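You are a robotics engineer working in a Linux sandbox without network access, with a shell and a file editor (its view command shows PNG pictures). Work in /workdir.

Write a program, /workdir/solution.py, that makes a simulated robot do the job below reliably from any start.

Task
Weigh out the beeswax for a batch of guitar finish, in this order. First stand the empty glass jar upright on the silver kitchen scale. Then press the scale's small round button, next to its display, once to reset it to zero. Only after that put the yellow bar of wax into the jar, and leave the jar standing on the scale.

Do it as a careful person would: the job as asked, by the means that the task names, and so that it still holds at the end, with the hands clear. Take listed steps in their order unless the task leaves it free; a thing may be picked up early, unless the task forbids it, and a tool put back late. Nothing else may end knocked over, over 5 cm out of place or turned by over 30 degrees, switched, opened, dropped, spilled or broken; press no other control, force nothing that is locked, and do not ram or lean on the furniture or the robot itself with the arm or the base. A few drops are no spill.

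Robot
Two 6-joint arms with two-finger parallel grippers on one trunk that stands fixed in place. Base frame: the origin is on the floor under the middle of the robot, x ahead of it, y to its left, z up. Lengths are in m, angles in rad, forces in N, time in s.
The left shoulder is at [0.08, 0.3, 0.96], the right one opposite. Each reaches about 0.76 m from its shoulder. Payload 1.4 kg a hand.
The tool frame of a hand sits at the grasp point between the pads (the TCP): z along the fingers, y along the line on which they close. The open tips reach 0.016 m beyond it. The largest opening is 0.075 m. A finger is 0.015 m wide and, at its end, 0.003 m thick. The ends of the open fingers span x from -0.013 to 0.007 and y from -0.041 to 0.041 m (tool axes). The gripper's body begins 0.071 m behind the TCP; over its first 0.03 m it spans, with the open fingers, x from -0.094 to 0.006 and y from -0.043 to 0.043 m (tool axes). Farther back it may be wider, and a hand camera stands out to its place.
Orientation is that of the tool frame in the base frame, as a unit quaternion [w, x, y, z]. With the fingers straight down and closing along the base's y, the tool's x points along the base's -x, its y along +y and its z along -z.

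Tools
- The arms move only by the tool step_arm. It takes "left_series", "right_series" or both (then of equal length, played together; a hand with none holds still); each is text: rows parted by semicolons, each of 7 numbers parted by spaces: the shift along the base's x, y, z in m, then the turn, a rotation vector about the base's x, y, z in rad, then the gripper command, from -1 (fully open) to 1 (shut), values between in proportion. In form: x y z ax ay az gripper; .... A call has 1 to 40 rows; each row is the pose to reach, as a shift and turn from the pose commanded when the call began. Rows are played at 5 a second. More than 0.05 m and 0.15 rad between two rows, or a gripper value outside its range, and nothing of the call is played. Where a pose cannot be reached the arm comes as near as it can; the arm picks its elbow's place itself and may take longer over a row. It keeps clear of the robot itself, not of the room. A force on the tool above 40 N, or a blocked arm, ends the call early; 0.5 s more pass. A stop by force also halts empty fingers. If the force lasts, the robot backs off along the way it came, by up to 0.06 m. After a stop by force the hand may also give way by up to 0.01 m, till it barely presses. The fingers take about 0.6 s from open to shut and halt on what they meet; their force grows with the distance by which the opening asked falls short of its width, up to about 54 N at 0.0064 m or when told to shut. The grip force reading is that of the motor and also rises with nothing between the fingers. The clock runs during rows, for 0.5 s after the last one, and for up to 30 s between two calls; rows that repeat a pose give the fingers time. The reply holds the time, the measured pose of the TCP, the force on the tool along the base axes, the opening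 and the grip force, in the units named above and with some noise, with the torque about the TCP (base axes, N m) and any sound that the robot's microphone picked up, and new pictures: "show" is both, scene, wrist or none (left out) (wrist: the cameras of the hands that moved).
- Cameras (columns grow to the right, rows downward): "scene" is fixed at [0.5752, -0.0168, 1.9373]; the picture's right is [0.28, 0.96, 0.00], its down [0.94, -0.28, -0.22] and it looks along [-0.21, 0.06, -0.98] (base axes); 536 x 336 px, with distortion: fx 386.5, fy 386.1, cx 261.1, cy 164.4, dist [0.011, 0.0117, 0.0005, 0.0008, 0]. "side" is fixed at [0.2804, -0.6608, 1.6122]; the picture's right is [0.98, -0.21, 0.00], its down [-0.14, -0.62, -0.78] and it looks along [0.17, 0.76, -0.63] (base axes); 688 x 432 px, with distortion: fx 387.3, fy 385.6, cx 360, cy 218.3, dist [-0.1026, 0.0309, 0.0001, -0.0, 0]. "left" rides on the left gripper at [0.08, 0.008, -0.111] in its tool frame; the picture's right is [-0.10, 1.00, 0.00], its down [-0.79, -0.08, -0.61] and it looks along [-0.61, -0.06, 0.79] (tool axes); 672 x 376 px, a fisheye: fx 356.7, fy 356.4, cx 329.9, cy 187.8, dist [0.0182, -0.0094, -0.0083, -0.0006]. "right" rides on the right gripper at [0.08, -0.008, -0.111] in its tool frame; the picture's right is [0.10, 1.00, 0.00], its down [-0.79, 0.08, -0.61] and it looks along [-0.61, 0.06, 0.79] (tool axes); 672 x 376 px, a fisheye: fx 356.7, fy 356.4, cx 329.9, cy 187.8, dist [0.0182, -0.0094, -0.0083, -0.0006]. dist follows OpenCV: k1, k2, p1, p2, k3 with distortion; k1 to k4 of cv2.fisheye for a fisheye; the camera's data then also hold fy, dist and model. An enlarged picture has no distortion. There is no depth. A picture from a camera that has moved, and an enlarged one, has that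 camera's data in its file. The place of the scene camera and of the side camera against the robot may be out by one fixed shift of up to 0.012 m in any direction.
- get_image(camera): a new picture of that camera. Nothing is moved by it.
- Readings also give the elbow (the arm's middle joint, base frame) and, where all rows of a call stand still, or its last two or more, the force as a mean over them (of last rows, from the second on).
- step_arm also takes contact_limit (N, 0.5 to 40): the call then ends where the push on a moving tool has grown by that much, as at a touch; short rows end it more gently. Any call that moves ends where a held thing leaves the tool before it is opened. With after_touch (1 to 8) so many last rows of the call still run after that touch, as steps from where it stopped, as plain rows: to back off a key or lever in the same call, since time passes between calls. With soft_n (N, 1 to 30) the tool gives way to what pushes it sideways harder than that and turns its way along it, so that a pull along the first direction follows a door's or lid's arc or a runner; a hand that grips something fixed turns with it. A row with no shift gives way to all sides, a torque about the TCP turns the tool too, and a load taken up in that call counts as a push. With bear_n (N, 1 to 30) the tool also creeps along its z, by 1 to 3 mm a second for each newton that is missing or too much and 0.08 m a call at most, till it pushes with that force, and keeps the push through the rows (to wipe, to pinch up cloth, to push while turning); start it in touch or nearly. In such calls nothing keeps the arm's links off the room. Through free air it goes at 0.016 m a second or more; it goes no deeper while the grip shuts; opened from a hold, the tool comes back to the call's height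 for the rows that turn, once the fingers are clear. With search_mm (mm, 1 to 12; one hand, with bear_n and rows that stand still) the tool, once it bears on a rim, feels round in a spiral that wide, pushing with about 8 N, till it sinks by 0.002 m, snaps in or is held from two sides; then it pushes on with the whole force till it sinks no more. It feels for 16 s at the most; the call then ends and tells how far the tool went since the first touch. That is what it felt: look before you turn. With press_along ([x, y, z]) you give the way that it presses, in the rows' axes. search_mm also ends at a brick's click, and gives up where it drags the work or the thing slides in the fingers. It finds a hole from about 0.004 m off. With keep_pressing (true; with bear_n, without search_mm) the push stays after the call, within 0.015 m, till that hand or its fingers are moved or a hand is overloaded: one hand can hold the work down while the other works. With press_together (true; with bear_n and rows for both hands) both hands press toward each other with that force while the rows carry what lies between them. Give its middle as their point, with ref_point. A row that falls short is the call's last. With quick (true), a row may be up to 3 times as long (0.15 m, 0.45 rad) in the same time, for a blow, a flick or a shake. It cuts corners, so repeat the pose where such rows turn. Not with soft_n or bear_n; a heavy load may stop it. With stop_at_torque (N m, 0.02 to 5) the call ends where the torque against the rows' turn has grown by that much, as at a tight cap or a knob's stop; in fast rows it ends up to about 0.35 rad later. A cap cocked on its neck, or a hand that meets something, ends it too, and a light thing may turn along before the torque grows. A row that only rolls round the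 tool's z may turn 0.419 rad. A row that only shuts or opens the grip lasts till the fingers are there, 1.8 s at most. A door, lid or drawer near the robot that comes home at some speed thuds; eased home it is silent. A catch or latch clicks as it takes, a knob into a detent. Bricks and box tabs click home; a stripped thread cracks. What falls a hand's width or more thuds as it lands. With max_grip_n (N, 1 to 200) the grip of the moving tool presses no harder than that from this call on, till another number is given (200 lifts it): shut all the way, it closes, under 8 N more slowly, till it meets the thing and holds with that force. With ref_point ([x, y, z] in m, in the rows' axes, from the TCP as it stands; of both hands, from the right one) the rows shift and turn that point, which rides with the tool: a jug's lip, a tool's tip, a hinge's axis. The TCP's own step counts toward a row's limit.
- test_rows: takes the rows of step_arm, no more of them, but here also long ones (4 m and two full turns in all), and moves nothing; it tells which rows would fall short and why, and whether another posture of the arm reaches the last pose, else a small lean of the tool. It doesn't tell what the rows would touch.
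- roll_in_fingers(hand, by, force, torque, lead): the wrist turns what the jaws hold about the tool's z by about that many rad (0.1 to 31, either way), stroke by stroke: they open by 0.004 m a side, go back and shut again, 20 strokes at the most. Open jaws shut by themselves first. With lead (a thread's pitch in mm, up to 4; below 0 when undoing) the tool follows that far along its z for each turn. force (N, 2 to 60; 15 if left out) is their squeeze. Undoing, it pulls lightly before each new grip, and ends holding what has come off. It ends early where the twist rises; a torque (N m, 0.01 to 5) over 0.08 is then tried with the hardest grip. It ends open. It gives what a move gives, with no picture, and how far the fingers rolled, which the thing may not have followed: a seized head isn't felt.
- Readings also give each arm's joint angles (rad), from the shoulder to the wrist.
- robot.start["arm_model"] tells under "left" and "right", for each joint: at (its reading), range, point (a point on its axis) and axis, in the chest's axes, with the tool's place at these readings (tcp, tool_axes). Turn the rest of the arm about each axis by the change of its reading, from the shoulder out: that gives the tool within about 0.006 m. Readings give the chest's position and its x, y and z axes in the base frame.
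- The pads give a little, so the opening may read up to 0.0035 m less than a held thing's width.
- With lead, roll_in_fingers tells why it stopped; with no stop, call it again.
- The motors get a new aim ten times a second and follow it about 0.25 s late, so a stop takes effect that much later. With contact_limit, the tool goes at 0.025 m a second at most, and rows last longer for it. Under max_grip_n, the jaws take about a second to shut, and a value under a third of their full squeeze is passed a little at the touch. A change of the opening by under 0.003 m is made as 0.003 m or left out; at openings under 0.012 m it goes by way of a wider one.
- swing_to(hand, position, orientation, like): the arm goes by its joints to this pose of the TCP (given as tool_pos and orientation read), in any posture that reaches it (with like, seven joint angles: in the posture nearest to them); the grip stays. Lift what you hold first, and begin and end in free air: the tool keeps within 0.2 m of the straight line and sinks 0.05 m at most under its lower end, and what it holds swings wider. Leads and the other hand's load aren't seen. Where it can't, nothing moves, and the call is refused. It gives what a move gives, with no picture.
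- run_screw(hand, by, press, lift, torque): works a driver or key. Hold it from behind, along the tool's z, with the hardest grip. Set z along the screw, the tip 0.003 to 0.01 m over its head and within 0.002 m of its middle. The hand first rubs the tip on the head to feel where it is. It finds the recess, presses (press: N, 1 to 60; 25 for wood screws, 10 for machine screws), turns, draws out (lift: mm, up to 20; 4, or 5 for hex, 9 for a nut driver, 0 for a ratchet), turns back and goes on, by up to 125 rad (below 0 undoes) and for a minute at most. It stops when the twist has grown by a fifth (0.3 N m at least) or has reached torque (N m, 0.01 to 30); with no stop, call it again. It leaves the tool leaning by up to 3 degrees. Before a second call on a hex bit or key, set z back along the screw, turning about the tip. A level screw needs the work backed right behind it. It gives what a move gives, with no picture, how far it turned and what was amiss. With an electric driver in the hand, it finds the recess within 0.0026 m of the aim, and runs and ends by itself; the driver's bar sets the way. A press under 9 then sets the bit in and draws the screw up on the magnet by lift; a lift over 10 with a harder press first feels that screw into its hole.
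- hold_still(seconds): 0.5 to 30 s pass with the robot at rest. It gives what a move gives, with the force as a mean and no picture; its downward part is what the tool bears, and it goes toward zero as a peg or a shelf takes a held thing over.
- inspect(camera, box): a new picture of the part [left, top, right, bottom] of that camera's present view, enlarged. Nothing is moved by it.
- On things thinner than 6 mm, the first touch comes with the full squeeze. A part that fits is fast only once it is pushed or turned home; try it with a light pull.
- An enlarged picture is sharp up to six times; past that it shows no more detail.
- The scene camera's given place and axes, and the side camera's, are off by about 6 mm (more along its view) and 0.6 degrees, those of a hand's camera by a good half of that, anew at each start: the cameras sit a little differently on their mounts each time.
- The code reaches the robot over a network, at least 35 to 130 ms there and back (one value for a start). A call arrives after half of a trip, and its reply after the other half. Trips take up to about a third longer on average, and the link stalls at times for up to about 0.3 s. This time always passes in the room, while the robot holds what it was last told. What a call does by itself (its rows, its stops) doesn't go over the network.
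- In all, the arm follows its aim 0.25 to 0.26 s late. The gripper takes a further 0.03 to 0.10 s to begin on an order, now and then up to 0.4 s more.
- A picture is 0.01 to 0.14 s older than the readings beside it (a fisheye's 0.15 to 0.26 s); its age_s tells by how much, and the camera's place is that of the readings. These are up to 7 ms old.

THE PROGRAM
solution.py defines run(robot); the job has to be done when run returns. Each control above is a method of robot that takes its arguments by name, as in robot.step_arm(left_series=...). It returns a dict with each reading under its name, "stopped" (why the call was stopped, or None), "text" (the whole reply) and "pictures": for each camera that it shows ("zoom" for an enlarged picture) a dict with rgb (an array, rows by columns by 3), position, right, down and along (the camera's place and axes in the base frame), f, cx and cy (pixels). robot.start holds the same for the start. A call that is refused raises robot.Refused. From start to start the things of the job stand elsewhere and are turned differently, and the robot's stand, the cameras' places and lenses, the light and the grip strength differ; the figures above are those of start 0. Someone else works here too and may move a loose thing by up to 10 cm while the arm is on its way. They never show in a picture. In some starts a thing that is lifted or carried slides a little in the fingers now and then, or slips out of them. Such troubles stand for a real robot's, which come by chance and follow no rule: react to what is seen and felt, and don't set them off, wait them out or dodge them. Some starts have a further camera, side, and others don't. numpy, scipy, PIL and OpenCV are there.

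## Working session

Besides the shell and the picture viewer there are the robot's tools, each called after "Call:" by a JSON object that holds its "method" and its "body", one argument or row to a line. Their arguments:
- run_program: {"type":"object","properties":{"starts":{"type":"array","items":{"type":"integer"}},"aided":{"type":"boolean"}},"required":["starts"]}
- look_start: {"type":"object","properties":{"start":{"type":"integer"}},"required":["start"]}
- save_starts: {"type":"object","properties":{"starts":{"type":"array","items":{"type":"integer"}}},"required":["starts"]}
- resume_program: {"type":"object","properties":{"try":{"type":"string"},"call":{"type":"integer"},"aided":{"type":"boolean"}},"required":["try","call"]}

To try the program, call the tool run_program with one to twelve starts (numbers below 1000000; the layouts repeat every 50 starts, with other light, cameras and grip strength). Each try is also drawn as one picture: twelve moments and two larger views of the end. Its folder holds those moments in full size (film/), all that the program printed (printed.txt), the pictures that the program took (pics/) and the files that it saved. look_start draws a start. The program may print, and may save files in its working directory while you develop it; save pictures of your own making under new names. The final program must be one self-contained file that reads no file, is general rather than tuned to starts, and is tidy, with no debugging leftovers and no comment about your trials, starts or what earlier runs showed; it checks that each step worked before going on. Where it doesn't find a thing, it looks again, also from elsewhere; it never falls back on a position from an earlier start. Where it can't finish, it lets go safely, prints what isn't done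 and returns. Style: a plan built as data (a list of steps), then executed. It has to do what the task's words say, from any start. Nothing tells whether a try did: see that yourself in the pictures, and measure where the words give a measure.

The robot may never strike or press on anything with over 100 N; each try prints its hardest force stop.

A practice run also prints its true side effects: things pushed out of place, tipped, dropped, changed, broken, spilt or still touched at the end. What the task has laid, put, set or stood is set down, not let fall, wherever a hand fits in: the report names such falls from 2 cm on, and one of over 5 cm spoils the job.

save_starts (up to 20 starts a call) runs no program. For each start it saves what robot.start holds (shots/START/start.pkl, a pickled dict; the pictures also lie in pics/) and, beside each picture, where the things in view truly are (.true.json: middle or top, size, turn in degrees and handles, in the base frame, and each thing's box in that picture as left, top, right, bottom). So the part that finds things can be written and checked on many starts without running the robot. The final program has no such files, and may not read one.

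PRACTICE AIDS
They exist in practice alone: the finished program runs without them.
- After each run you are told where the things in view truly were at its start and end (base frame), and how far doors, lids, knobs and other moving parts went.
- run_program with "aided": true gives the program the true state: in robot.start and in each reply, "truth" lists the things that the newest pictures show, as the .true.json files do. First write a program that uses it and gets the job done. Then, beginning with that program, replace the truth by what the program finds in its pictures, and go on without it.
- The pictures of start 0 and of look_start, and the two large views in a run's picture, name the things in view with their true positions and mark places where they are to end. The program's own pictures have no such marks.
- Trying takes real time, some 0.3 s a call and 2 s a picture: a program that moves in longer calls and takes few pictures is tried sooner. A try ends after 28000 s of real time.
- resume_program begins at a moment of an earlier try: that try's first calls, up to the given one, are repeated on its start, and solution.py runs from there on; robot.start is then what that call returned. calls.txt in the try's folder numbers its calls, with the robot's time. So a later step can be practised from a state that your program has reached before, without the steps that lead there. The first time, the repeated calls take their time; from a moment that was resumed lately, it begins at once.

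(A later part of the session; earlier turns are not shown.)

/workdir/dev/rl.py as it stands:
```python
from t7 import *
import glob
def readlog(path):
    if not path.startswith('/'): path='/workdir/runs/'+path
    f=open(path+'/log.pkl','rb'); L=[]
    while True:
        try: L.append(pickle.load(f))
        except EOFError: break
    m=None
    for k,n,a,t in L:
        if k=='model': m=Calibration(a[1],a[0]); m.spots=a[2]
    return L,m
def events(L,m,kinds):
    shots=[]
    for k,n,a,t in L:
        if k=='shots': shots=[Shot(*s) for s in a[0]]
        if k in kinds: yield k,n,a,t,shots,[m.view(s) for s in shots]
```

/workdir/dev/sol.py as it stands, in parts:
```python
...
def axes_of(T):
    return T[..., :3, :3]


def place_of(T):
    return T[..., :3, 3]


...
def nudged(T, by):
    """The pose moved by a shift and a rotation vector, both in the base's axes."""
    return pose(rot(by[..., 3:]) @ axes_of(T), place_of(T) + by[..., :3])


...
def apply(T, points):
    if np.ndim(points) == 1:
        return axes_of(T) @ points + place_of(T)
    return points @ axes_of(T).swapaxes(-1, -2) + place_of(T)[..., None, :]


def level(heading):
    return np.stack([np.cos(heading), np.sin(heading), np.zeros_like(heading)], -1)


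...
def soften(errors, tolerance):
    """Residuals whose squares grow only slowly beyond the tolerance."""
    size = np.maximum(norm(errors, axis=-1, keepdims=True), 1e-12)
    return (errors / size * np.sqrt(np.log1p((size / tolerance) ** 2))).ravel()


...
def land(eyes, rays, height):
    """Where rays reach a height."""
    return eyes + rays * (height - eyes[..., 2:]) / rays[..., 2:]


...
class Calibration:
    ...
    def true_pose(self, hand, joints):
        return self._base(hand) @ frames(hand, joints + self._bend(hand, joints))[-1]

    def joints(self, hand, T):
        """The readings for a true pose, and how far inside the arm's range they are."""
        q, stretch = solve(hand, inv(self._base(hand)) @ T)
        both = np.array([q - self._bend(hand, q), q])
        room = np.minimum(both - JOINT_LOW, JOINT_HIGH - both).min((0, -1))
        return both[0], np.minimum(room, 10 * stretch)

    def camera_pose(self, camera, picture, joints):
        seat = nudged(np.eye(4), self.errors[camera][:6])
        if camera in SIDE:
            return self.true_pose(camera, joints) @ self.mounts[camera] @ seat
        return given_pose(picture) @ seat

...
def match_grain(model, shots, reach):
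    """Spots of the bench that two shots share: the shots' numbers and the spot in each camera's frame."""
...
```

Call:
{"method": "run_program", "body": {
  "starts": [28,22,26,35,13,27],
  "aided": true
}}

```text
start 28: the program ran to its end; ended at 106 s after 135 calls; force stops 0; side effects: brush jar is still touched; picture: runs/028_start28/film.png
truly, at the start (base frame, m): brush jar middle [0.5, 0.265, 0.955], turned -17.0 degrees; kitchen scale middle [0.608, -0.044, 0.909], turned -83.0 degrees; kitchen scale tare button middle [0.53, -0.11, 0.919], slid to -0.0 (shut 0.0, open 0.002); beeswax bar middle [0.648, -0.286, 0.912], turned -89.0 degrees; pencil middle [0.73, 0.207, 0.904], turned -82.0 degrees; try square middle [0.762, 0.483, 0.908], turned -88.0 degrees
truly, at the end (base frame, m): brush jar middle [0.491, 0.196, 0.955], turned -30.0 degrees; kitchen scale middle [0.608, -0.044, 0.909], turned -83.0 degrees; kitchen scale tare button middle [0.53, -0.11, 0.919], slid to -0.0 (shut 0.0, open 0.002); beeswax bar middle [0.648, -0.286, 0.912], turned -89.0 degrees; pencil middle [0.73, 0.207, 0.904], turned -82.0 degrees; eraser middle [0.75, 0.35, 0.906], turned -70.0 degrees; steel rule middle [0.92, 0.082, 0.901], turned -76.0 degrees; try square middle [0.762, 0.483, 0.908], turned -88.0 degrees
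truly, parts that move: kitchen scale tare button slides from 0 (shut) to 2 (open) mm: -0 at the start, -0 to -0 on the way, -0 at the end

start 22: the program ran to its end; ended at 113 s after 135 calls; force stops 0; side effects: brush jar is still touched; picture: runs/028_start22/film.png
truly, at the start (base frame, m): brush jar middle [0.579, 0.342, 0.955], turned 50.0 degrees; kitchen scale middle [0.552, 0.073, 0.909], turned -92.0 degrees; kitchen scale tare button middle [0.464, 0.021, 0.919], slid to -0.0 (shut 0.0, open 0.002); beeswax bar middle [0.481, -0.196, 0.912], turned -55.0 degrees; pencil middle [0.73, 0.257, 0.904], turned -82.0 degrees
truly, at the end (base frame, m): brush jar middle [0.555, 0.152, 0.96], turned 36.0 degrees; kitchen scale middle [0.544, 0.034, 0.909], turned -99.0 degrees; kitchen scale tare button middle [0.451, -0.006, 0.919], slid to -0.0 (shut 0.0, open 0.002); beeswax bar middle [0.481, -0.196, 0.912], turned -55.0 degrees; pencil middle [0.73, 0.257, 0.904], turned -82.0 degrees; eraser middle [0.75, 0.4, 0.906], turned -70.0 degrees; steel rule middle [0.92, 0.132, 0.901], turned -76.0 degrees; try square middle [0.762, 0.533, 0.908], turned -88.0 degrees
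truly, parts that move: kitchen scale tare button slides from 0 (shut) to 2 (open) mm: -0 at the start, -0 to -0 on the way, -0 at the end

start 26: the program ran to its end; ended at 103 s after 134 calls; force stops 0; side effects: brush jar tipped; picture: runs/028_start26/film.png
truly, at the start (base frame, m): brush jar middle [0.597, 0.25, 0.955], turned 65.0 degrees; kitchen scale middle [0.562, -0.008, 0.909], turned -97.0 degrees; kitchen scale tare button middle [0.47, -0.052, 0.919], slid to -0.0 (shut 0.0, open 0.002); beeswax bar middle [0.401, -0.207, 0.912], turned 21.0 degrees; pencil middle [0.68, 0.207, 0.904], turned -82.0 degrees; try square middle [0.712, 0.483, 0.908], turned -88.0 degrees; eraser middle [0.7, 0.35, 0.906], turned -70.0 degrees
truly, at the end (base frame, m): brush jar middle [0.633, 0.168, 0.938], turned 26.0 degrees; kitchen scale middle [0.562, -0.008, 0.909], turned -97.0 degrees; kitchen scale tare button middle [0.47, -0.052, 0.919], slid to -0.0 (shut 0.0, open 0.002); beeswax bar middle [0.401, -0.207, 0.912], turned 21.0 degrees; pencil middle [0.68, 0.207, 0.904], turned -82.0 degrees; eraser middle [0.7, 0.35, 0.906], turned -70.0 degrees; steel rule middle [0.87, 0.082, 0.901], turned -76.0 degrees; try square middle [0.712, 0.483, 0.908], turned -88.0 degrees
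truly, parts that move: kitchen scale tare button slides from 0 (shut) to 2 (open) mm: -0 at the start, -0 to -0 on the way, -0 at the end; bevel tongue turns from 0 (shut) to 175 (open) degrees: 9 at the start, 9 to 9 on the way, 9 at the end; bevel locking knob turns from 0 (shut) to 120 (open) degrees: 0 at the start, 0 to 0 on the way, 0 at the end

start 35: the program ran to its end; ended at 108 s after 135 calls; force stops 0; side effects: none; picture: runs/028_start35/film.png
truly, at the start (base frame, m): brush jar middle [0.612, 0.163, 0.955], turned -150.0 degrees; kitchen scale middle [0.71, -0.076, 0.909], turned -106.0 degrees; kitchen scale tare button middle [0.612, -0.105, 0.919], slid to -0.0 (shut 0.0, open 0.002); beeswax bar middle [0.726, -0.243, 0.912], turned 118.0 degrees; try square middle [0.862, 0.433, 0.908], turned -88.0 degrees
truly, at the end (base frame, m): brush jar middle [0.594, 0.114, 0.955], turned -122.0 degrees; kitchen scale middle [0.71, -0.076, 0.909], turned -106.0 degrees; kitchen scale tare button middle [0.612, -0.105, 0.919], slid to -0.0 (shut 0.0, open 0.002); beeswax bar middle [0.726, -0.243, 0.912], turned 118.0 degrees; pencil middle [0.83, 0.157, 0.904], turned -82.0 degrees; eraser middle [0.85, 0.3, 0.906], turned -70.0 degrees; try square middle [0.862, 0.433, 0.908], turned -88.0 degrees
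truly, parts that move: kitchen scale tare button slides from 0 (shut) to 2 (open) mm: -0 at the start, -0 to -0 on the way, -0 at the end

start 13: the program ran to its end; ended at 115 s after 135 calls; force stops 0; side effects: none; picture: runs/028_start13/film.png
truly, at the start (base frame, m): brush jar middle [0.644, 0.277, 0.955], turned -171.0 degrees; kitchen scale middle [0.568, 0.017, 0.909], turned -94.0 degrees; kitchen scale tare button middle [0.478, -0.032, 0.919], slid to -0.0 (shut 0.0, open 0.002); beeswax bar middle [0.624, -0.345, 0.912], turned -138.0 degrees; try square middle [0.762, 0.433, 0.908], turned -88.0 degrees; pencil middle [0.73, 0.157, 0.904], turned -82.0 degrees; eraser middle [0.75, 0.3, 0.906], turned -70.0 degrees
truly, at the end (base frame, m): brush jar middle [0.649, 0.245, 0.955], turned -143.0 degrees; kitchen scale middle [0.568, 0.017, 0.909], turned -94.0 degrees; kitchen scale tare button middle [0.478, -0.032, 0.919], slid to -0.0 (shut 0.0, open 0.002); beeswax bar middle [0.624, -0.345, 0.912], turned -138.0 degrees; pencil middle [0.73, 0.157, 0.904], turned -82.0 degrees; eraser middle [0.75, 0.3, 0.906], turned -70.0 degrees; try square middle [0.762, 0.433, 0.908], turned -88.0 degrees; steel rule middle [0.92, 0.032, 0.901], turned -76.0 degrees
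truly, parts that move: kitchen scale tare button slides from 0 (shut) to 2 (open) mm: -0 at the start, -0 to -0 on the way, -0 at the end

start 27: the program ran to its end; ended at 111 s after 134 calls; force stops 0; side effects: brush jar tipped; picture: runs/028_start27/film.png
truly, at the start (base frame, m): brush jar middle [0.497, 0.233, 0.955], turned -155.0 degrees; kitchen scale middle [0.577, 0.04, 0.909], turned -83.0 degrees; kitchen scale tare button middle [0.499, -0.025, 0.919], slid to -0.0 (shut 0.0, open 0.002); beeswax bar middle [0.47, -0.172, 0.912], turned -91.0 degrees; pencil middle [0.68, 0.257, 0.904], turned -82.0 degrees; eraser middle [0.7, 0.4, 0.906], turned -70.0 degrees; try square middle [0.712, 0.533, 0.908], turned -88.0 degrees
truly, at the end (base frame, m): brush jar middle [0.498, 0.164, 0.946], turned -163.0 degrees; kitchen scale middle [0.577, 0.04, 0.909], turned -83.0 degrees; kitchen scale tare button middle [0.499, -0.025, 0.919], slid to -0.0 (shut 0.0, open 0.002); beeswax bar middle [0.47, -0.172, 0.912], turned -91.0 degrees; pencil middle [0.68, 0.257, 0.904], turned -82.0 degrees; eraser middle [0.7, 0.4, 0.906], turned -70.0 degrees; steel rule middle [0.87, 0.132, 0.901], turned -76.0 degrees; try square middle [0.712, 0.533, 0.908], turned -88.0 degrees
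truly, parts that move: kitchen scale tare button slides from 0 (shut) to 2 (open) mm: -0 at the start, -0 to -0 on the way, -0 at the end; bevel tongue turns from 0 (shut) to 175 (open) degrees: 9 at the start, 9 to 9 on the way, 9 at the end
```

```bash
cd /workdir/dev; cat > q5.py <<'E'
from rl import *
np.set_printoptions(precision=1,suppress=True,linewidth=200)
D=[]
for run in sorted(glob.glob('/workdir/runs/028_*')):
  L,m=readlog(run); fixed=None
  for k,n,a,t in L:
    if k=='call': last=a[0]
    if k!='shots': continue
    shots=[Shot(*s) for s in a[0]]
    if fixed is None: fixed=[s for s in shots if s.camera not in SIDE]; continue
    numbers,spots=match_grain(m,fixed+shots,32); Ts=np.array([m.camera_pose(*s) for s in fixed+shots])
    for i,s in enumerate(shots):
        sel=(numbers[:,1]==len(fixed)+i)&(numbers[:,0]<len(fixed))
        if sel.sum()<6: continue
        P=np.array([apply(Ts[a],p) for a,p in zip(numbers[sel,0],spots[sel,0])]); tool=m.true_pose(s.camera,s.joints); rel=inv(tool)@Ts[len(fixed)+i]
        def res(x,tol):
            T=nudged(tool,x)@rel
            return np.append(soften((land(place_of(T),spots[sel,1]@axes_of(T).T,BENCH)-P)[:,:2],tol),x[3:]/0.004)
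        x=np.zeros(6)
        for tol in (0.01,0.003,0.0007): x=least_squares(res,x,args=(tol,),x_scale=0.003).x
        out=level(-SIDE[s.camera]*s.joints[0]); d=m.errors[s.camera][6:9]@out
        D.append((run[-2:],s.camera,d,s.joints,x@np.r_[out,0,0,0],x,sel.sum()))
pickle.dump(D,open('/tmp/farD.pkl','wb'))
for key in sorted({r[:2] for r in D}):
    R=sorted([r for r in D if r[:2]==key],key=lambda r:-r[3][2]); print(key,'shift %.1f'%(1000*np.mean([r[2] for r in R])))
    for name,f in (('bend',lambda r:np.degrees(r[3][2]-0.24)),('rad',lambda r:1000*r[4]),('z',lambda r:1000*r[5][2]),('pitch',lambda r:1000*r[5][4]),('n',lambda r:r[6])): print(f'  {name:6s}',' '.join(f"{f(r):5.1f}" for r in R))
E
python q5.py
```

```text
('13', 'left') shift -8.4
  bend    70.7  61.5  55.9  49.5  46.4  41.8  38.7  34.6  33.0  29.3  28.4  24.8  19.6  18.8  13.8  13.2   9.7   9.0
  rad     -0.7  -0.2  -1.1  -0.3  -0.3  -0.2  -0.8   0.2  -0.3   0.3  -1.0  -0.2   2.0   1.2   4.5   5.2   5.6   6.9
  z       -0.1  -1.0   0.1  -0.9  -0.2  -1.0   0.2  -0.9   0.2  -0.8   0.2  -1.4  -3.3  -2.1  -6.5  -7.0  -7.0  -9.0
  pitch    0.1  -0.0  -2.2  -1.5  -1.1  -0.8  -1.2  -0.3  -0.6   0.4  -1.2   1.7   0.6   0.6   1.3   2.4   1.3   1.5
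  n       11.0   6.0  11.0   8.0  14.0   6.0   9.0  14.0  10.0  13.0  10.0  14.0  12.0   6.0   7.0  10.0   9.0   9.0
('13', 'right') shift 15.5
  bend    70.4  61.5  55.7  49.7  45.3  41.2  38.9  35.1  32.7  30.4  27.5  24.7  23.1  19.4  18.1  15.3  14.4  10.3  10.1
  rad      0.4   0.7   0.1  -0.0  -0.1  -0.2  -0.2  -0.4  -0.7  -0.7  -2.7  -2.0  -4.2  -3.6  -6.1  -5.6  -8.0  -8.9  -6.5
  z       -0.2  -1.4  -0.2  -1.6  -0.6  -1.9  -0.9  -2.4  -0.6  -2.5  -1.7  -2.9  -3.7  -5.4  -5.6  -7.2  -7.4 -10.1  -9.2
  pitch   -1.6   0.9  -0.4  -1.0  -1.1  -0.5  -0.9   1.9  -0.6   0.6   0.7   0.9   3.8   1.0   5.6   0.1   3.5   1.2   0.4
  n       19.0  19.0  21.0  19.0  16.0  13.0  23.0  14.0  21.0  16.0  20.0  15.0  20.0  15.0  18.0   9.0  13.0   7.0   9.0
('22', 'left') shift 19.6
  bend    70.7  60.3  56.5  49.0  46.1  41.3  39.1  34.4  32.4  28.7  27.7  24.0
  rad      0.1  -1.0  -0.6  -0.4  -0.7  -1.5  -3.3  -3.0  -5.7  -6.2  -7.7  -7.3
  z       -0.2   1.3  -1.2  -1.8  -1.2  -1.6  -2.8  -4.2  -5.6  -5.7  -8.2  -8.6
  pitch   -0.5  -3.2   0.8  -3.0   0.9  -0.8   3.7  -0.8   3.5   2.0   4.2  -0.2
  n        6.0   8.0   7.0  10.0   8.0  10.0  13.0  14.0   7.0   6.0   7.0   7.0
('22', 'right') shift -5.6
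  bend    70.5  61.0  55.7  48.9  45.3  40.1  38.2  33.5  32.1  28.7  27.9  23.0  22.3  17.7  16.8  12.8  11.5  10.6   5.7
  rad     -0.5  -0.1  -0.2  -0.4   0.4  -0.3   0.5  -0.1   0.5   0.0   0.4  -0.1   0.4   0.5  -0.3   0.5  -0.4   2.4   2.7
  z       -0.0  -1.4  -0.0  -1.0   0.2  -0.6   0.1  -0.9   0.3  -0.8   0.5  -0.7   0.2  -0.1  -0.8   0.3  -1.1  -1.6  -1.4
  pitch    0.0   1.0  -0.6   0.9   0.2   1.3  -0.3   2.3  -0.1   2.2   0.5   2.7  -0.3  -1.7   1.9  -0.5   2.2   3.0   3.9
  n       14.0  18.0  16.0  18.0  12.0  16.0  15.0  19.0  13.0  15.0  15.0  15.0  11.0  14.0  19.0  15.0  20.0  12.0  20.0
('26', 'left') shift -14.2
  bend    70.3  61.3  56.7  49.5  46.6  40.8  39.0  33.9  28.9  27.9  22.1  18.6  17.9  13.8  10.2   5.7
  rad     -1.0  -1.2  -1.3  -0.9  -2.2  -1.0  -1.2   1.7   3.6   4.2   7.7   7.8   9.5  11.7  11.8  19.5
  z       -0.0   0.7  -0.5  -0.1   0.1  -0.3  -0.8  -2.8  -3.4  -4.6  -7.2  -6.1  -8.1  -9.7  -9.8 -11.5
  pitch   -0.5   1.0  -0.4   0.2   0.2  -0.0   1.1   1.7   1.5   2.4   1.4   3.2   3.0   3.4   4.4   0.9
  n        8.0   7.0   8.0   8.0   7.0   8.0   8.0  12.0   6.0   7.0  10.0   7.0   8.0   7.0   8.0   6.0
('26', 'right') shift 0.1
  bend    71.4  61.4  56.6  49.5  45.6  41.1  38.3  34.5  32.4  29.5  26.7  24.0  20.6  17.5  17.0  14.1  11.7   6.7   5.7
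  rad     -0.4   0.0  -0.4  -0.0  -0.2   0.1  -0.4   0.2  -0.4   0.2  -0.2   0.0  -0.3  -0.1  -0.2   0.0  -0.2  -0.1   1.3
  z       -0.4  -0.8   0.1  -0.9  -0.4  -1.3   0.1  -1.1   0.0  -1.1  -0.2  -0.9   0.3  -0.2  -0.1  -0.3  -0.6   0.1   0.9
  pitch    0.1   0.0  -0.8  -0.8   0.1  -0.4  -0.3   0.5   1.2  -0.0   0.8   1.4   0.4   0.3   0.5   1.3   1.4   0.0   0.1
  n       14.0  13.0  20.0  13.0  19.0  13.0  19.0  12.0  18.0  13.0  19.0  11.0  18.0  12.0  18.0  17.0  12.0  18.0  15.0
('27', 'left') shift 16.9
  bend    70.2  55.8  46.1  41.2  38.2  34.5  32.2  28.2  25.5  22.8  17.9  13.3   7.8
  rad      1.2   0.6   0.9   0.4  -0.1   0.1  -1.2  -3.3  -0.7  -5.3  -7.7  -9.6 -11.4
  z       -0.2   0.4   0.1   0.2  -0.1   0.1  -0.5  -1.2  -0.7  -2.1  -3.1  -3.3  -4.1
  pitch   -1.4   3.6   2.1  -0.1   0.2  -0.9   0.6   3.0  -0.3   5.4   4.0   7.6   7.7
  n       10.0  12.0  13.0   7.0  19.0   6.0  17.0  14.0   6.0  14.0  13.0  17.0  18.0
('27', 'right') shift -7.4
  bend    70.2  61.6  56.5  49.4  46.6  41.0  39.1  34.1  33.2  29.1  27.9  24.7  24.5  19.0  19.0  15.3  13.5  13.1   7.0
  rad      0.8   1.0   1.1   1.3   1.0   1.2   0.3   1.3   0.5   0.8   0.2   0.3   0.9   1.2   0.5   2.8   2.4   4.4   4.5
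  z       -0.2  -0.8   0.2  -0.7   0.3  -0.6   0.4  -0.8   0.4  -0.6   0.2   0.4  -0.4  -1.3  -0.3  -2.8  -3.3  -4.4  -5.1
  pitch   -1.7  -0.7  -0.6   2.6  -0.1   1.3  -0.5   2.4  -2.2   3.1  -2.0  -2.3   2.1  -1.5   1.6   0.7   5.0   4.1   6.5
  n       18.0  11.0  22.0  20.0  25.0  23.0  21.0  20.0  24.0  21.0  25.0  28.0  17.0  30.0  25.0  26.0  21.0  25.0  20.0
('28', 'left') shift -11.0
  bend    70.0  61.0  55.2  49.3  45.2  41.7  38.0  35.5  32.1  31.0  27.5  26.1  22.7  21.7  18.2  17.1  14.5  10.6   7.4
  rad     -0.0   0.0  -0.5  -0.1  -1.4  -0.6  -1.0  -1.1  -1.4  -1.2  -1.0  -0.3   0.1   1.4   3.0   2.6   4.3   4.9   6.0
  z        0.4   1.7   0.4   0.9   1.1   0.8   0.4   1.2   0.4   0.7  -0.6   0.2  -0.2  -0.5  -1.1  -1.4  -1.3  -1.4  -1.3
  pitch   -1.5  -2.2  -2.8  -1.0  -0.6   1.1  -0.4   2.6  -0.9   2.4  -2.8   1.9  -1.1   1.2   1.5   1.2   1.9   0.6  -1.2
  n       11.0  14.0  14.0  11.0  14.0  13.0  16.0  13.0  21.0  14.0  12.0  15.0  15.0  14.0  15.0  13.0  15.0  12.0  11.0
('28', 'right') shift 16.6
  bend    70.4  61.7  55.5  49.3  45.7  41.0  38.8  34.5  32.3  29.3  26.5  24.8  22.6  20.4  16.7  16.7  13.4  12.9   8.0
  rad      0.1  -0.9  -0.2  -0.7  -0.6  -1.4  -1.3  -1.4  -2.1  -2.7  -5.1  -4.7  -6.7  -6.6  -9.0  -7.7  -9.3 -10.9 -13.3
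  z        0.2  -0.2   0.4  -1.0   0.5  -0.7   0.4  -1.6  -0.5  -1.9  -0.7  -2.3  -1.0  -2.8  -1.6  -3.8  -3.9  -2.1  -2.4
  pitch   -2.4   0.1  -3.9   0.2  -3.1   1.0  -1.4  -1.3  -2.2   0.1  -1.1   1.2   0.8   0.8   1.3   0.8   1.3   1.5   3.9
  n       17.0   7.0  15.0   9.0  15.0   9.0  16.0  11.0  15.0  12.0  16.0  11.0  15.0  12.0  13.0  13.0  14.0  17.0  11.0
('35', 'left') shift 9.6
  bend    70.8  61.7  55.9  49.4  46.2  41.6  39.2  34.5  33.3  30.3  28.6  25.6  23.9  20.3  18.8  16.3  15.0  12.8  12.0
  rad      1.1   0.7   0.9   0.4   0.2   0.1  -0.4  -0.1  -0.3  -0.4  -1.0  -0.8  -1.5  -2.9  -3.0  -4.6  -4.9  -6.0  -5.8
  z       -0.3  -0.4  -0.5  -0.9  -0.5  -0.9  -0.4  -1.2  -0.6  -1.4  -0.6  -1.6  -0.9  -1.4  -1.8  -2.5  -2.7  -2.3  -3.1
  pitch   -0.7   0.2  -2.5  -1.1  -2.0  -1.9  -2.5  -1.7  -2.5  -1.0  -1.9  -1.1  -2.0   1.3  -0.7   2.4  -0.3   1.8   1.7
  n       14.0  13.0  23.0  18.0  31.0  20.0  22.0  19.0  30.0  21.0  26.0  21.0  27.0  20.0  22.0  22.0  23.0  19.0  24.0
('35', 'right') shift -13.9
  bend    70.3  61.2  56.4  49.4  46.4  41.1  39.5  34.5  33.2  30.1  28.5  25.4  22.3  19.3  18.8  15.9  13.7  11.1  10.7
  rad      0.1   0.7   0.2   0.6  -0.1   0.6  -0.1   0.4   0.0   0.7   0.8   1.4   4.2   3.9   6.6   6.3   8.8  10.6   8.9
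  z       -0.4  -1.1  -0.5  -1.4  -0.2  -1.1  -0.1  -1.2  -0.3  -1.3  -1.6  -2.5  -4.8  -5.0  -7.1  -7.2  -9.7 -11.3 -10.8
  pitch    0.5  -0.3   0.3  -0.0  -0.6  -0.4   0.5  -1.5  -0.4  -1.1  -0.3   1.8   1.9   4.7   3.6  10.2   6.7   6.6   6.0
  n       25.0  22.0  25.0  21.0  25.0  21.0  25.0  25.0  24.0  27.0  27.0  22.0  23.0  25.0  19.0  19.0  20.0  15.0  15.0
```

```bash
cd /workdir; ls dev dev/parts; wc -l dev/parts/*; cat dev/build.sh dev/final.sh; cat dev/wrapper.py; df -h . | tail -1
```

```text
dev:
__pycache__
ba.py
ba13.pkl
ba21.pkl
ba4.pkl
ba6.pkl
base.py
build.sh
c10.py
c10_1.pkl
c10_11.pkl
c10_14.pkl
c10_15.pkl
c10_22.pkl
c10_25.pkl
c10_28.pkl
c10_5.pkl
c7_1.pkl
c7_11.pkl
c7_14.pkl
c7_15.pkl
c7_22.pkl
c7_25.pkl
c7_28.pkl
c7_5.pkl
c8.py
c8_1.pkl
c8_11.pkl
c8_14.pkl
c8_15.pkl
c8_22.pkl
c8_25.pkl
c8_28.pkl
c8_5.pkl
c9.py
cal0.pkl
cal10.pkl
cal15.pkl
cal2.pkl
cal2.py
cal3.pkl
cal3.py
cal4.py
cal5.py
cal6.py
cal7.pkl
cal7.py
cal8.pkl
cal9.pkl
d1.py
d2.py
design.py
design2.py
devlog.py
e1.py
e2.py
e3.py
e4.py
e5.py
e6.py
e7.py
e8.py
e9.py
ed.py
em.py
em2.py
exp1.py
exp2.py
exp_far.py
exp_press.py
exp_pull.py
f8.py
final.py
final.sh
final_v1.py
fing.py
free.pkl
glob.pkl
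glob1.py
glob2.py
glob3.py
lay.py
m1.py
m2.py
o0.txt
old
old_calib.py
ov.py
p1.py
p2.py
p3.py
p4.py
parts
parts_015
parts_025
q1.py
q2.py
q3.py
q4.py
q5.py
r1.py
r10.py
r11.py
r12.py
r13.py
r2.py
r3.py
r4.py
r5.py
r6.py
r7.py
r8.py
r9.py
rl.py
sb.sh
sol.py
st1.py
st2.py
st3.py
t7.py
tcal.py
v1.py
v2.py
v3.py
v4.py
v5.py
wrapper.py

dev/parts:
10_geometry.py
20_view.py
30_calib.py
40_find.py
50_rig.py
60_plan.py
70_job.py
  202 dev/parts/10_geometry.py
   89 dev/parts/20_view.py
  136 dev/parts/30_calib.py
  220 dev/parts/40_find.py
  139 dev/parts/50_rig.py
  266 dev/parts/60_plan.py
  343 dev/parts/70_job.py
 1395 total
cd /workdir/dev; cat parts/*.py > sol.py; cat >> sol.py <<'F'

def note(*a):
    pass
F
cd /workdir/dev; cat parts/*.py | grep -v '^\s*note(' > final.py
import sys; sys.path.insert(0,'/workdir/dev')
from devlog import run
/dev/vda        252G   43G   39G  53% /
```

```bash
cd /workdir/dev/parts; cat 10_geometry.py 20_view.py 30_calib.py
```

```text
"""Weigh out beeswax: jar onto the scale, tare once, wax into the jar.

The robot first calibrates its arms and cameras on the grain of the bench. The jar is wider than the
gripper opens, so it is carried by its wall. The bar only fits into the jar lengthwise, so it is
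stood on end on the bench, taken again by its top and lowered in.

Poses are 4 x 4 matrices in the base frame, and most functions also take whole stacks of them.
Lengths are in m, angles in rad, forces in N.
"""
import itertools
import re
from collections import Counter, defaultdict, namedtuple

import cv2
import numpy as np
from numpy.linalg import inv, norm
from scipy.optimize import least_squares
from scipy.spatial.transform import Rotation

# ------------------------------------------------------------------------------ the things

BENCH, PLATE, PLATE_THICKNESS = 0.900, 0.918, 0.004

# The jar's frame lies in the middle of its underside, the bar's in its centre.
JAR_RADIUS, JAR_BORE, JAR_HEIGHT, JAR_FLOOR = 0.038, 0.0345, 0.110, 0.003
WAX_HALF, WAX_ROUNDING = np.array([0.035, 0.0225, 0.0125]), 0.0055

# The scale's frame lies in the middle of its plate, with x pointing away from the display.
SCALE_HALF, SCALE_CORNER = np.array([0.110, 0.085]), 0.020
DISPLAY_AT, DISPLAY_HALF = np.array([-0.086, 0.0, 0.0]), np.array([0.012, 0.030])
BUTTON_AT, BUTTON_RADIUS = np.array([-0.086, -0.055, 0.003]), 0.009


class Setback(Exception):
    """An attempt didn't work out; the step may look again and retry."""


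# ------------------------------------------------------------------------------ geometry

X, Y, UP = np.eye(3)


def unit(v):
    return v / np.maximum(norm(v, axis=-1, keepdims=True), 1e-12)


def rot(vector):
    return Rotation.from_rotvec(vector).as_matrix()


def rotvec(matrix):
    return Rotation.from_matrix(matrix).as_rotvec()


def pose(axes, place):
    T = np.zeros(np.broadcast_shapes(np.shape(axes)[:-2], np.shape(place)[:-1]) + (4, 4))
    T[..., :3, :3], T[..., :3, 3], T[..., 3, 3] = axes, place, 1
    return T


def axes_of(T):
    return T[..., :3, :3]


def place_of(T):
    return T[..., :3, 3]


def turn(axis, angle, place=(0, 0, 0)):
    return pose(rot(np.multiply.outer(angle, axis)), place)


def shift(by):
    return pose(np.eye(3), by)


def nudged(T, by):
    """The pose moved by a shift and a rotation vector, both in the base's axes."""
    return pose(rot(by[..., 3:]) @ axes_of(T), place_of(T) + by[..., :3])


def difference(A, B):
    """The shift and the rotation vector that take pose A to pose B."""
    return np.concatenate([place_of(B) - place_of(A), rotvec(axes_of(B) @ inv(axes_of(A)))], -1)


def sizes(steps):
    """The lengths of the shift and of the turn in pose differences."""
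    return norm(np.reshape(steps, (*np.shape(steps)[:-1], 2, 3)), axis=-1)


def alike(A, B, distance, angle):
    return (sizes(difference(A, B)) < (distance, angle)).all()


def straight(A, B, count):
    return nudged(A, np.outer(np.linspace(0, 1, count), difference(A, B)))


def apply(T, points):
    if np.ndim(points) == 1:
        return axes_of(T) @ points + place_of(T)
    return points @ axes_of(T).swapaxes(-1, -2) + place_of(T)[..., None, :]


def level(heading):
    return np.stack([np.cos(heading), np.sin(heading), np.zeros_like(heading)], -1)


def heading_of(v):
    return np.arctan2(v[..., 1], v[..., 0])


def aim(place, heading, lean, roll=0.0):
    """A tool pose whose fingers point `lean` away from straight down, toward `heading`."""
    return turn(UP, heading, place) @ turn(Y, np.pi - lean) @ turn(UP, roll)


def grid(*axes):
    return np.stack(np.meshgrid(*axes, indexing="ij"), -1).reshape(-1, len(axes))


def span(half, step):
    count = int(round(half / step))
    return np.arange(-count, count + 1) * step


def box_distance(points, half, rounding=0.0):
    """Signed distance from a box that is centred on the origin."""
    d = np.abs(points) - half + rounding
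    return norm(np.maximum(d, 0), axis=-1) + np.minimum(d.max(-1), 0) - rounding


def soften(errors, tolerance):
    """Residuals whose squares grow only slowly beyond the tolerance."""
    size = np.maximum(norm(errors, axis=-1, keepdims=True), 1e-12)
    return (errors / size * np.sqrt(np.log1p((size / tolerance) ** 2))).ravel()


# ------------------------------------------------------------------------------ kinematics

SIDE = {"left": 1, "right": -1}
JOINT_LOW = np.array([-2.58, -1.536, 0.035, -1.536, 0.035, -2.059])
JOINT_HIGH = np.array([3.02, 2.059, 3.054, 1.536, 3.107, 2.059])
UPPER_ARM, FOREARM, WRIST = 0.264, np.array([-0.06, 0.0, 0.245]), 0.074
SHOULDER_OUT, HAND = 0.02, np.array([0.044, 0.0, 0.1665])
OPEN = 0.075
TIP = np.array([0.006, 0.0, 0.016])  # where the fingers' straight edges end, in the tool frame


def shoulder(hand):
    return np.array([0.06, 0.3 * SIDE[hand], 0.96])


def frames(hand, q):
    """The frames of the six joints, and last of the tool."""
    s, q = SIDE[hand], np.transpose(q)
    links = [turn(UP, -s * q[0], shoulder(hand)), turn(Y, q[1], SHOULDER_OUT * X),
             turn(Y, q[2], UPPER_ARM * UP), turn(Y, q[3], FOREARM),
             turn(X, -s * (q[4] - np.pi / 2), WRIST * UP), turn(UP, -s * q[5]), shift(HAND)]
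    return list(itertools.accumulate(links, np.matmul))


def solve(hand, T):
    """Joint angles for a tool pose, and how much farther the arm could stretch."""
    s, forearm = SIDE[hand], norm(FOREARM)
    wrist = apply(T, -HAND) - shoulder(hand)
    yaw = heading_of(wrist)
    R = np.moveaxis(turn(UP, -yaw) @ T, (-2, -1), (0, 1))
    pitch = np.arctan2(R[0, 2], R[2, 2]) % (2 * np.pi)
    out = norm(wrist[..., :2], axis=-1) - SHOULDER_OUT - WRIST * np.sin(pitch)
    up = wrist[..., 2] - WRIST * np.cos(pitch)
    cosine = (out ** 2 + up ** 2 - UPPER_ARM ** 2 - forearm ** 2) / (2 * UPPER_ARM * forearm)
    bend = np.arccos(np.clip(cosine, -1, 0.995))
    lift = np.arctan2(out, up) - np.arctan2(np.sin(bend), UPPER_ARM / forearm + np.cos(bend))
    elbow = bend + np.arctan2(-FOREARM[0], FOREARM[2])
    q = [-s * yaw, lift, elbow, pitch - lift - elbow,
         np.pi / 2 + s * np.arcsin(np.clip(R[1, 2], -1, 1)), -s * np.arctan2(R[1, 0], R[1, 1])]
    return np.transpose(q), UPPER_ARM + forearm - np.hypot(out, up)


def levers(hand, q):
    """The lever with which the hand's weight turns each joint."""
    F = frames(hand, q)
    weight = apply(F[5], 0.08 * UP)
    return np.transpose([np.cross(weight - place_of(joint), axes_of(joint) @ axis)[..., 2]
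                         for joint, axis in zip(F, [UP, Y, Y, Y, -SIDE[hand] * X, UP])])


def finger_corners(side, opening, back):
    """The corners of a finger's cross-sections, `back` behind its tip, in the tool frame."""
    width = np.interp(back, [0, 0.045, 0.057, 0.068], [0.011, 0.051, 0.066, 0.099])
    thickness = np.interp(back, [0, 0.028, 0.07], [0.003, 0.0075, 0.023])
    return np.vstack([TIP + np.column_stack([-a * width, side * (opening / 2 + b * thickness), -back])
                      for a in (0, 1) for b in (0, 1)])


def read_pose(reply, hand):
    w, x, y, z = reply[f"{hand}_orientation"]
    return pose(Rotation.from_quat([x, y, z, w]).as_matrix(), reply[f"{hand}_tool_pos"])


# ------------------------------------------------------------------------------ pictures

Shot = namedtuple("Shot", "camera picture joints")


def given_pose(picture):
    axes = np.column_stack([picture[k] for k in ("right", "down", "along")])
    return pose(rot(rotvec(axes)), picture["position"])


def blurred(image, sigma):
    return cv2.GaussianBlur(image, (0, 0), sigma)


def sample(image, pixels):
    pixels = np.clip(pixels, -9999, 9999).astype(np.float32)
    return cv2.remap(image, pixels[..., 0], pixels[..., 1], cv2.INTER_LINEAR)


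class View:
    """An enlarged (and so undistorted) picture with the pose of its camera."""

    def __init__(self, picture, T):
        self.rgb, self.T, self.eye = np.asarray(picture["rgb"], np.float32), T, place_of(T)
        self.focal, self.centre = picture["f"], np.array([picture["cx"], picture["cy"]])
        self._blur = self._slopes = None

    def project(self, points):
        d = (points - self.eye) @ axes_of(self.T)
        return d[..., :2] / np.maximum(d[..., 2:], 1e-3) * self.focal + self.centre

    def rays(self, pixels):
        xy = (np.reshape(pixels, (-1, 2)) - self.centre) / self.focal
        return unit(np.column_stack([xy, np.ones(len(xy))])) @ axes_of(self.T).T

    def density(self, point):
        """Pixels per metre at a point."""
        return self.focal / norm(point - self.eye)

    def unfold(self, image, corner, across, down, size):
        """A flat patch of the room seen square on; `across` and `down` are one pixel's steps."""
        square = grid([0, size[0]], [0, size[1]])
        d = (corner + square @ [across, down] - self.eye) @ axes_of(self.T)
        seen = d[:, :2] / d[:, 2:] * self.focal + self.centre
        mapping = cv2.getPerspectiveTransform(np.float32(square), np.float32(seen))
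        return cv2.warpPerspective(image, mapping, size, flags=cv2.INTER_LINEAR | cv2.WARP_INVERSE_MAP)

    def edge_strength(self, points, tangents, blur, faint):
        """From 0 to 1 for each point: how clearly an edge runs through it along its tangent."""
        blur = round(max(blur, 0.8), 1)
        if blur != self._blur:
            self._blur = blur
            self._slopes = np.gradient(blurred(np.log(self.rgb + 30), blur) * np.float32(blur), axis=(1, 0))
        at = self.project(points)
        way = unit(self.project(points + 1e-4 * tangents) - at).astype(np.float32)
        du, dv = (sample(slope, at) for slope in self._slopes)
        across = norm(du * way[..., 1:] - dv * way[..., :1], axis=-1)
        along = norm(du * way[..., :1] + dv * way[..., 1:], axis=-1)
        return np.maximum(across - 2 * along, 0) / (across + faint)


def land(eyes, rays, height):
    """Where rays reach a height."""
    return eyes + rays * (height - eyes[..., 2:]) / rays[..., 2:]


def climb(score, start, steps, rounds=4):
    """Climb to the nearest peak of a score that rates many candidates at once."""
    best, moves = np.asarray(start, float), grid(*[[0, -s, s] for s in steps])
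    for _ in range(rounds):
        for _ in range(8):
            scores = score(best + moves)
            best = best + moves[scores.argmax()]
            if scores.argmax() == 0:
                break
        moves = moves / 2
    return best, scores.max()


def peaks(score, candidates, count, apart):
    """The best candidates whose places lie some way apart."""
    parts = np.array_split(candidates, len(candidates) // 1000 + 1)
    scores, found = np.concatenate([score(part) for part in parts]), []
    while len(found) < count and scores.max() > -np.inf:
        found.append(candidates[scores.argmax()])
        scores[norm(candidates[:, :2] - found[-1][:2], axis=1) < apart] = -np.inf
    return found


# ------------------------------------------------------------------------------ self-calibration

SAG = np.array([0.0, 0.025, 0.005, 0.032, 0.1, 0.0])  # each joint's give per metre of lever
BACKLASH = np.array([0.0021, 0, 0, 0, 0, 0.0006])

# Likely sizes of a camera's errors: its shift and turn, then its arm's, then the joints' offsets.
FIXED_ERRORS = np.array([0.005, 0.005, 0.01] + [0.006] * 3)
ARM_ERRORS = np.array([0.004] * 6 + [0.012, 0.005, 0.003, 0.003, 0.02, 0.005] + [0.008] * 3 + [0.04] * 3)

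CHART_CORNER, CHART_STEP, CHART_SIZE = np.array([0.25, -0.55, BENCH]), 0.001, (750, 1150)
PATCH, BLANK = 24, -128


class Calibration:
    """Converts between what the robot reads and where its hands and cameras truly are."""

    def __init__(self, mounts, errors=()):
        self.mounts, self.errors = mounts, defaultdict(lambda: 0 * ARM_ERRORS, errors)

    def _base(self, hand):
        return nudged(shift(shoulder(hand)), self.errors[hand][6:12]) @ shift(-shoulder(hand))

    def _bend(self, hand, q):
        return self.errors[hand][12:] + SAG * levers(hand, q)

    def true_pose(self, hand, joints):
        return self._base(hand) @ frames(hand, joints + self._bend(hand, joints))[-1]

    def joints(self, hand, T):
        """The readings for a true pose, and how far inside the arm's range they are."""
        q, stretch = solve(hand, inv(self._base(hand)) @ T)
        both = np.array([q - self._bend(hand, q), q])
        room = np.minimum(both - JOINT_LOW, JOINT_HIGH - both).min((0, -1))
        return both[0], np.minimum(room, 10 * stretch)

    def camera_pose(self, camera, picture, joints):
        seat = nudged(np.eye(4), self.errors[camera][:6])
        if camera in SIDE:
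            return self.true_pose(camera, joints) @ self.mounts[camera] @ seat
        return given_pose(picture) @ seat

    def view(self, shot):
        return View(shot.picture, self.camera_pose(*shot))


def chart(view):
    """The bench's fine grain as seen from straight above; BLANK where the view doesn't show it well."""
    def unfold(image):
        return view.unfold(np.float32(image), CHART_CORNER, CHART_STEP * X, CHART_STEP * Y, CHART_SIZE)

    grey = view.rgb.mean(2)
    column, row, height = (int(v) for v in (view.eye - CHART_CORNER) / CHART_STEP)
    steep = cv2.circle(np.zeros(CHART_SIZE[::-1], np.uint8), (column, row), int(3.2 * height), 1, -1)
    shown = steep * unfold(blurred(grey, 3) > 60) > 0.99
    light = np.log(unfold(grey) + 30)
    grain = blurred(light, 0.8) - blurred(light, 3)
    grain *= 30 / np.sqrt(blurred(grain ** 2, 4) + 0.005 ** 2)
    return np.where(shown, np.clip(grain.round(), -127, 127), BLANK).astype(np.int8)


def window(image, row, column, half):
    return image[row - half:row + half, column - half:column + half]


def locate_patch(patch, area):
    """The offset (columns, rows) of a patch from the middle of an area, or None if it's unclear."""
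    fit = cv2.matchTemplate(area, patch, cv2.TM_CCORR)
    _, top, _, (u, v) = cv2.minMaxLoc(fit)
    if min(u, v) == 0 or max(u, v) == len(fit) - 1 or top <= 0.15 * np.sum(patch ** 2):
        return None
    before, after = fit[[v, v - 1], [u - 1, u]], fit[[v, v + 1], [u + 1, u]]
    cv2.circle(fit, (u, v), 6, 0, -1)
    if fit.max() > 0.7 * top:
        return None
    return [u, v] + (after - before) / (4 * top - 2 * (after + before) + 1e-6) - len(fit) // 2


def match_grain(model, shots, reach):
    """Spots of the bench that two shots share: the shots' numbers and the spot in each camera's frame."""
    charts = [chart(model.view(shot)) for shot in shots]
    into_camera = [inv(model.camera_pose(*shot)) for shot in shots]
    edge, numbers, spots = PATCH + reach, [], []
    for column, row in grid(*[np.arange(edge, size - edge, 32) for size in CHART_SIZE]):
        seeing = [k for k, grain in enumerate(charts) if window(grain, row, column, PATCH).min() > BLANK]
        spot = CHART_CORNER + CHART_STEP * np.array([column, row, 0])
        for first, other in itertools.product(seeing[:1], seeing[1:]):
            patch, area = window(charts[first], row, column, PATCH), window(charts[other], row, column, edge)
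            offset = locate_patch(np.float32(patch), np.float32(area * (area > BLANK)))
            if offset is not None:
                numbers.append([first, other])
                spots.append([apply(into_camera[first], spot),
                              apply(into_camera[other], spot + CHART_STEP * np.append(offset, 0))])
    return np.reshape(numbers, (-1, 2)).astype(int), np.reshape(spots, (-1, 2, 3))


def calibrate(shots, mounts):
    """Fit the errors of arms and cameras so that all shots agree about the grain of the bench.

    Returns the calibration, and the spots that are thereby known to be part of the bench top.
    """
    cameras = np.array([shot.camera for shot in shots])
    likely = {shot.camera: ARM_ERRORS if shot.camera in SIDE else FIXED_ERRORS for shot in shots}
    owners = np.repeat(list(likely), [len(sizes) for sizes in likely.values()])

    def model(x):
        return Calibration(mounts, {camera: x[owners == camera] * likely[camera] for camera in likely})

    def landings(x):
        guess, T = model(x), np.empty((len(shots), 4, 4))
        for camera in likely:
            own = [shot for shot in shots if shot.camera == camera]
            T[cameras == camera] = guess.camera_pose(camera, own[0].picture, np.array([s.joints for s in own]))
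        return land(place_of(T)[numbers], np.einsum("nkij,nkj->nki", axes_of(T)[numbers], spots), BENCH)[..., :2]

    def residuals(x, tolerance):
        return np.append(soften(np.diff(landings(x), axis=1), tolerance), x)

    x, lost = np.zeros(len(owners)), list(SIDE)
    for wrist in [(0, 0, 0), *grid([1.5, -1.5], [1, -1], [0])]:
        for hand in lost:
            x[owners == hand] = np.append(np.zeros(len(ARM_ERRORS) - 3), wrist)
        for reach, tolerances in ((64, (0.02, 0.005, 0.0015)), (32, (0.005, 0.001)), (10, (0.0005,))):
            numbers, spots = match_grain(model(x), shots, reach)
            for tolerance in tolerances:
                x = least_squares(residuals, x, args=(tolerance,), ftol=1e-4, max_nfev=15).x
        met = landings(x)
        agreed = norm(met[:, 0] - met[:, 1], axis=1) < 0.001
        sound = np.bincount(numbers[agreed].ravel(), minlength=len(shots)) >= 8
        lost = [hand for hand in SIDE if sound[cameras == hand].mean() < 0.6]
        note("calibration", len(numbers), 1000 * np.median(norm(met[:, 0] - met[:, 1], axis=1)), np.bincount(numbers[agreed].ravel()), x)
        if not lost:
            confirmed, counts = np.unique(met[agreed, 0], axis=0, return_counts=True)
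            return model(x), confirmed[counts >= 2]
    raise Setback("the cameras don't agree about the bench")
```

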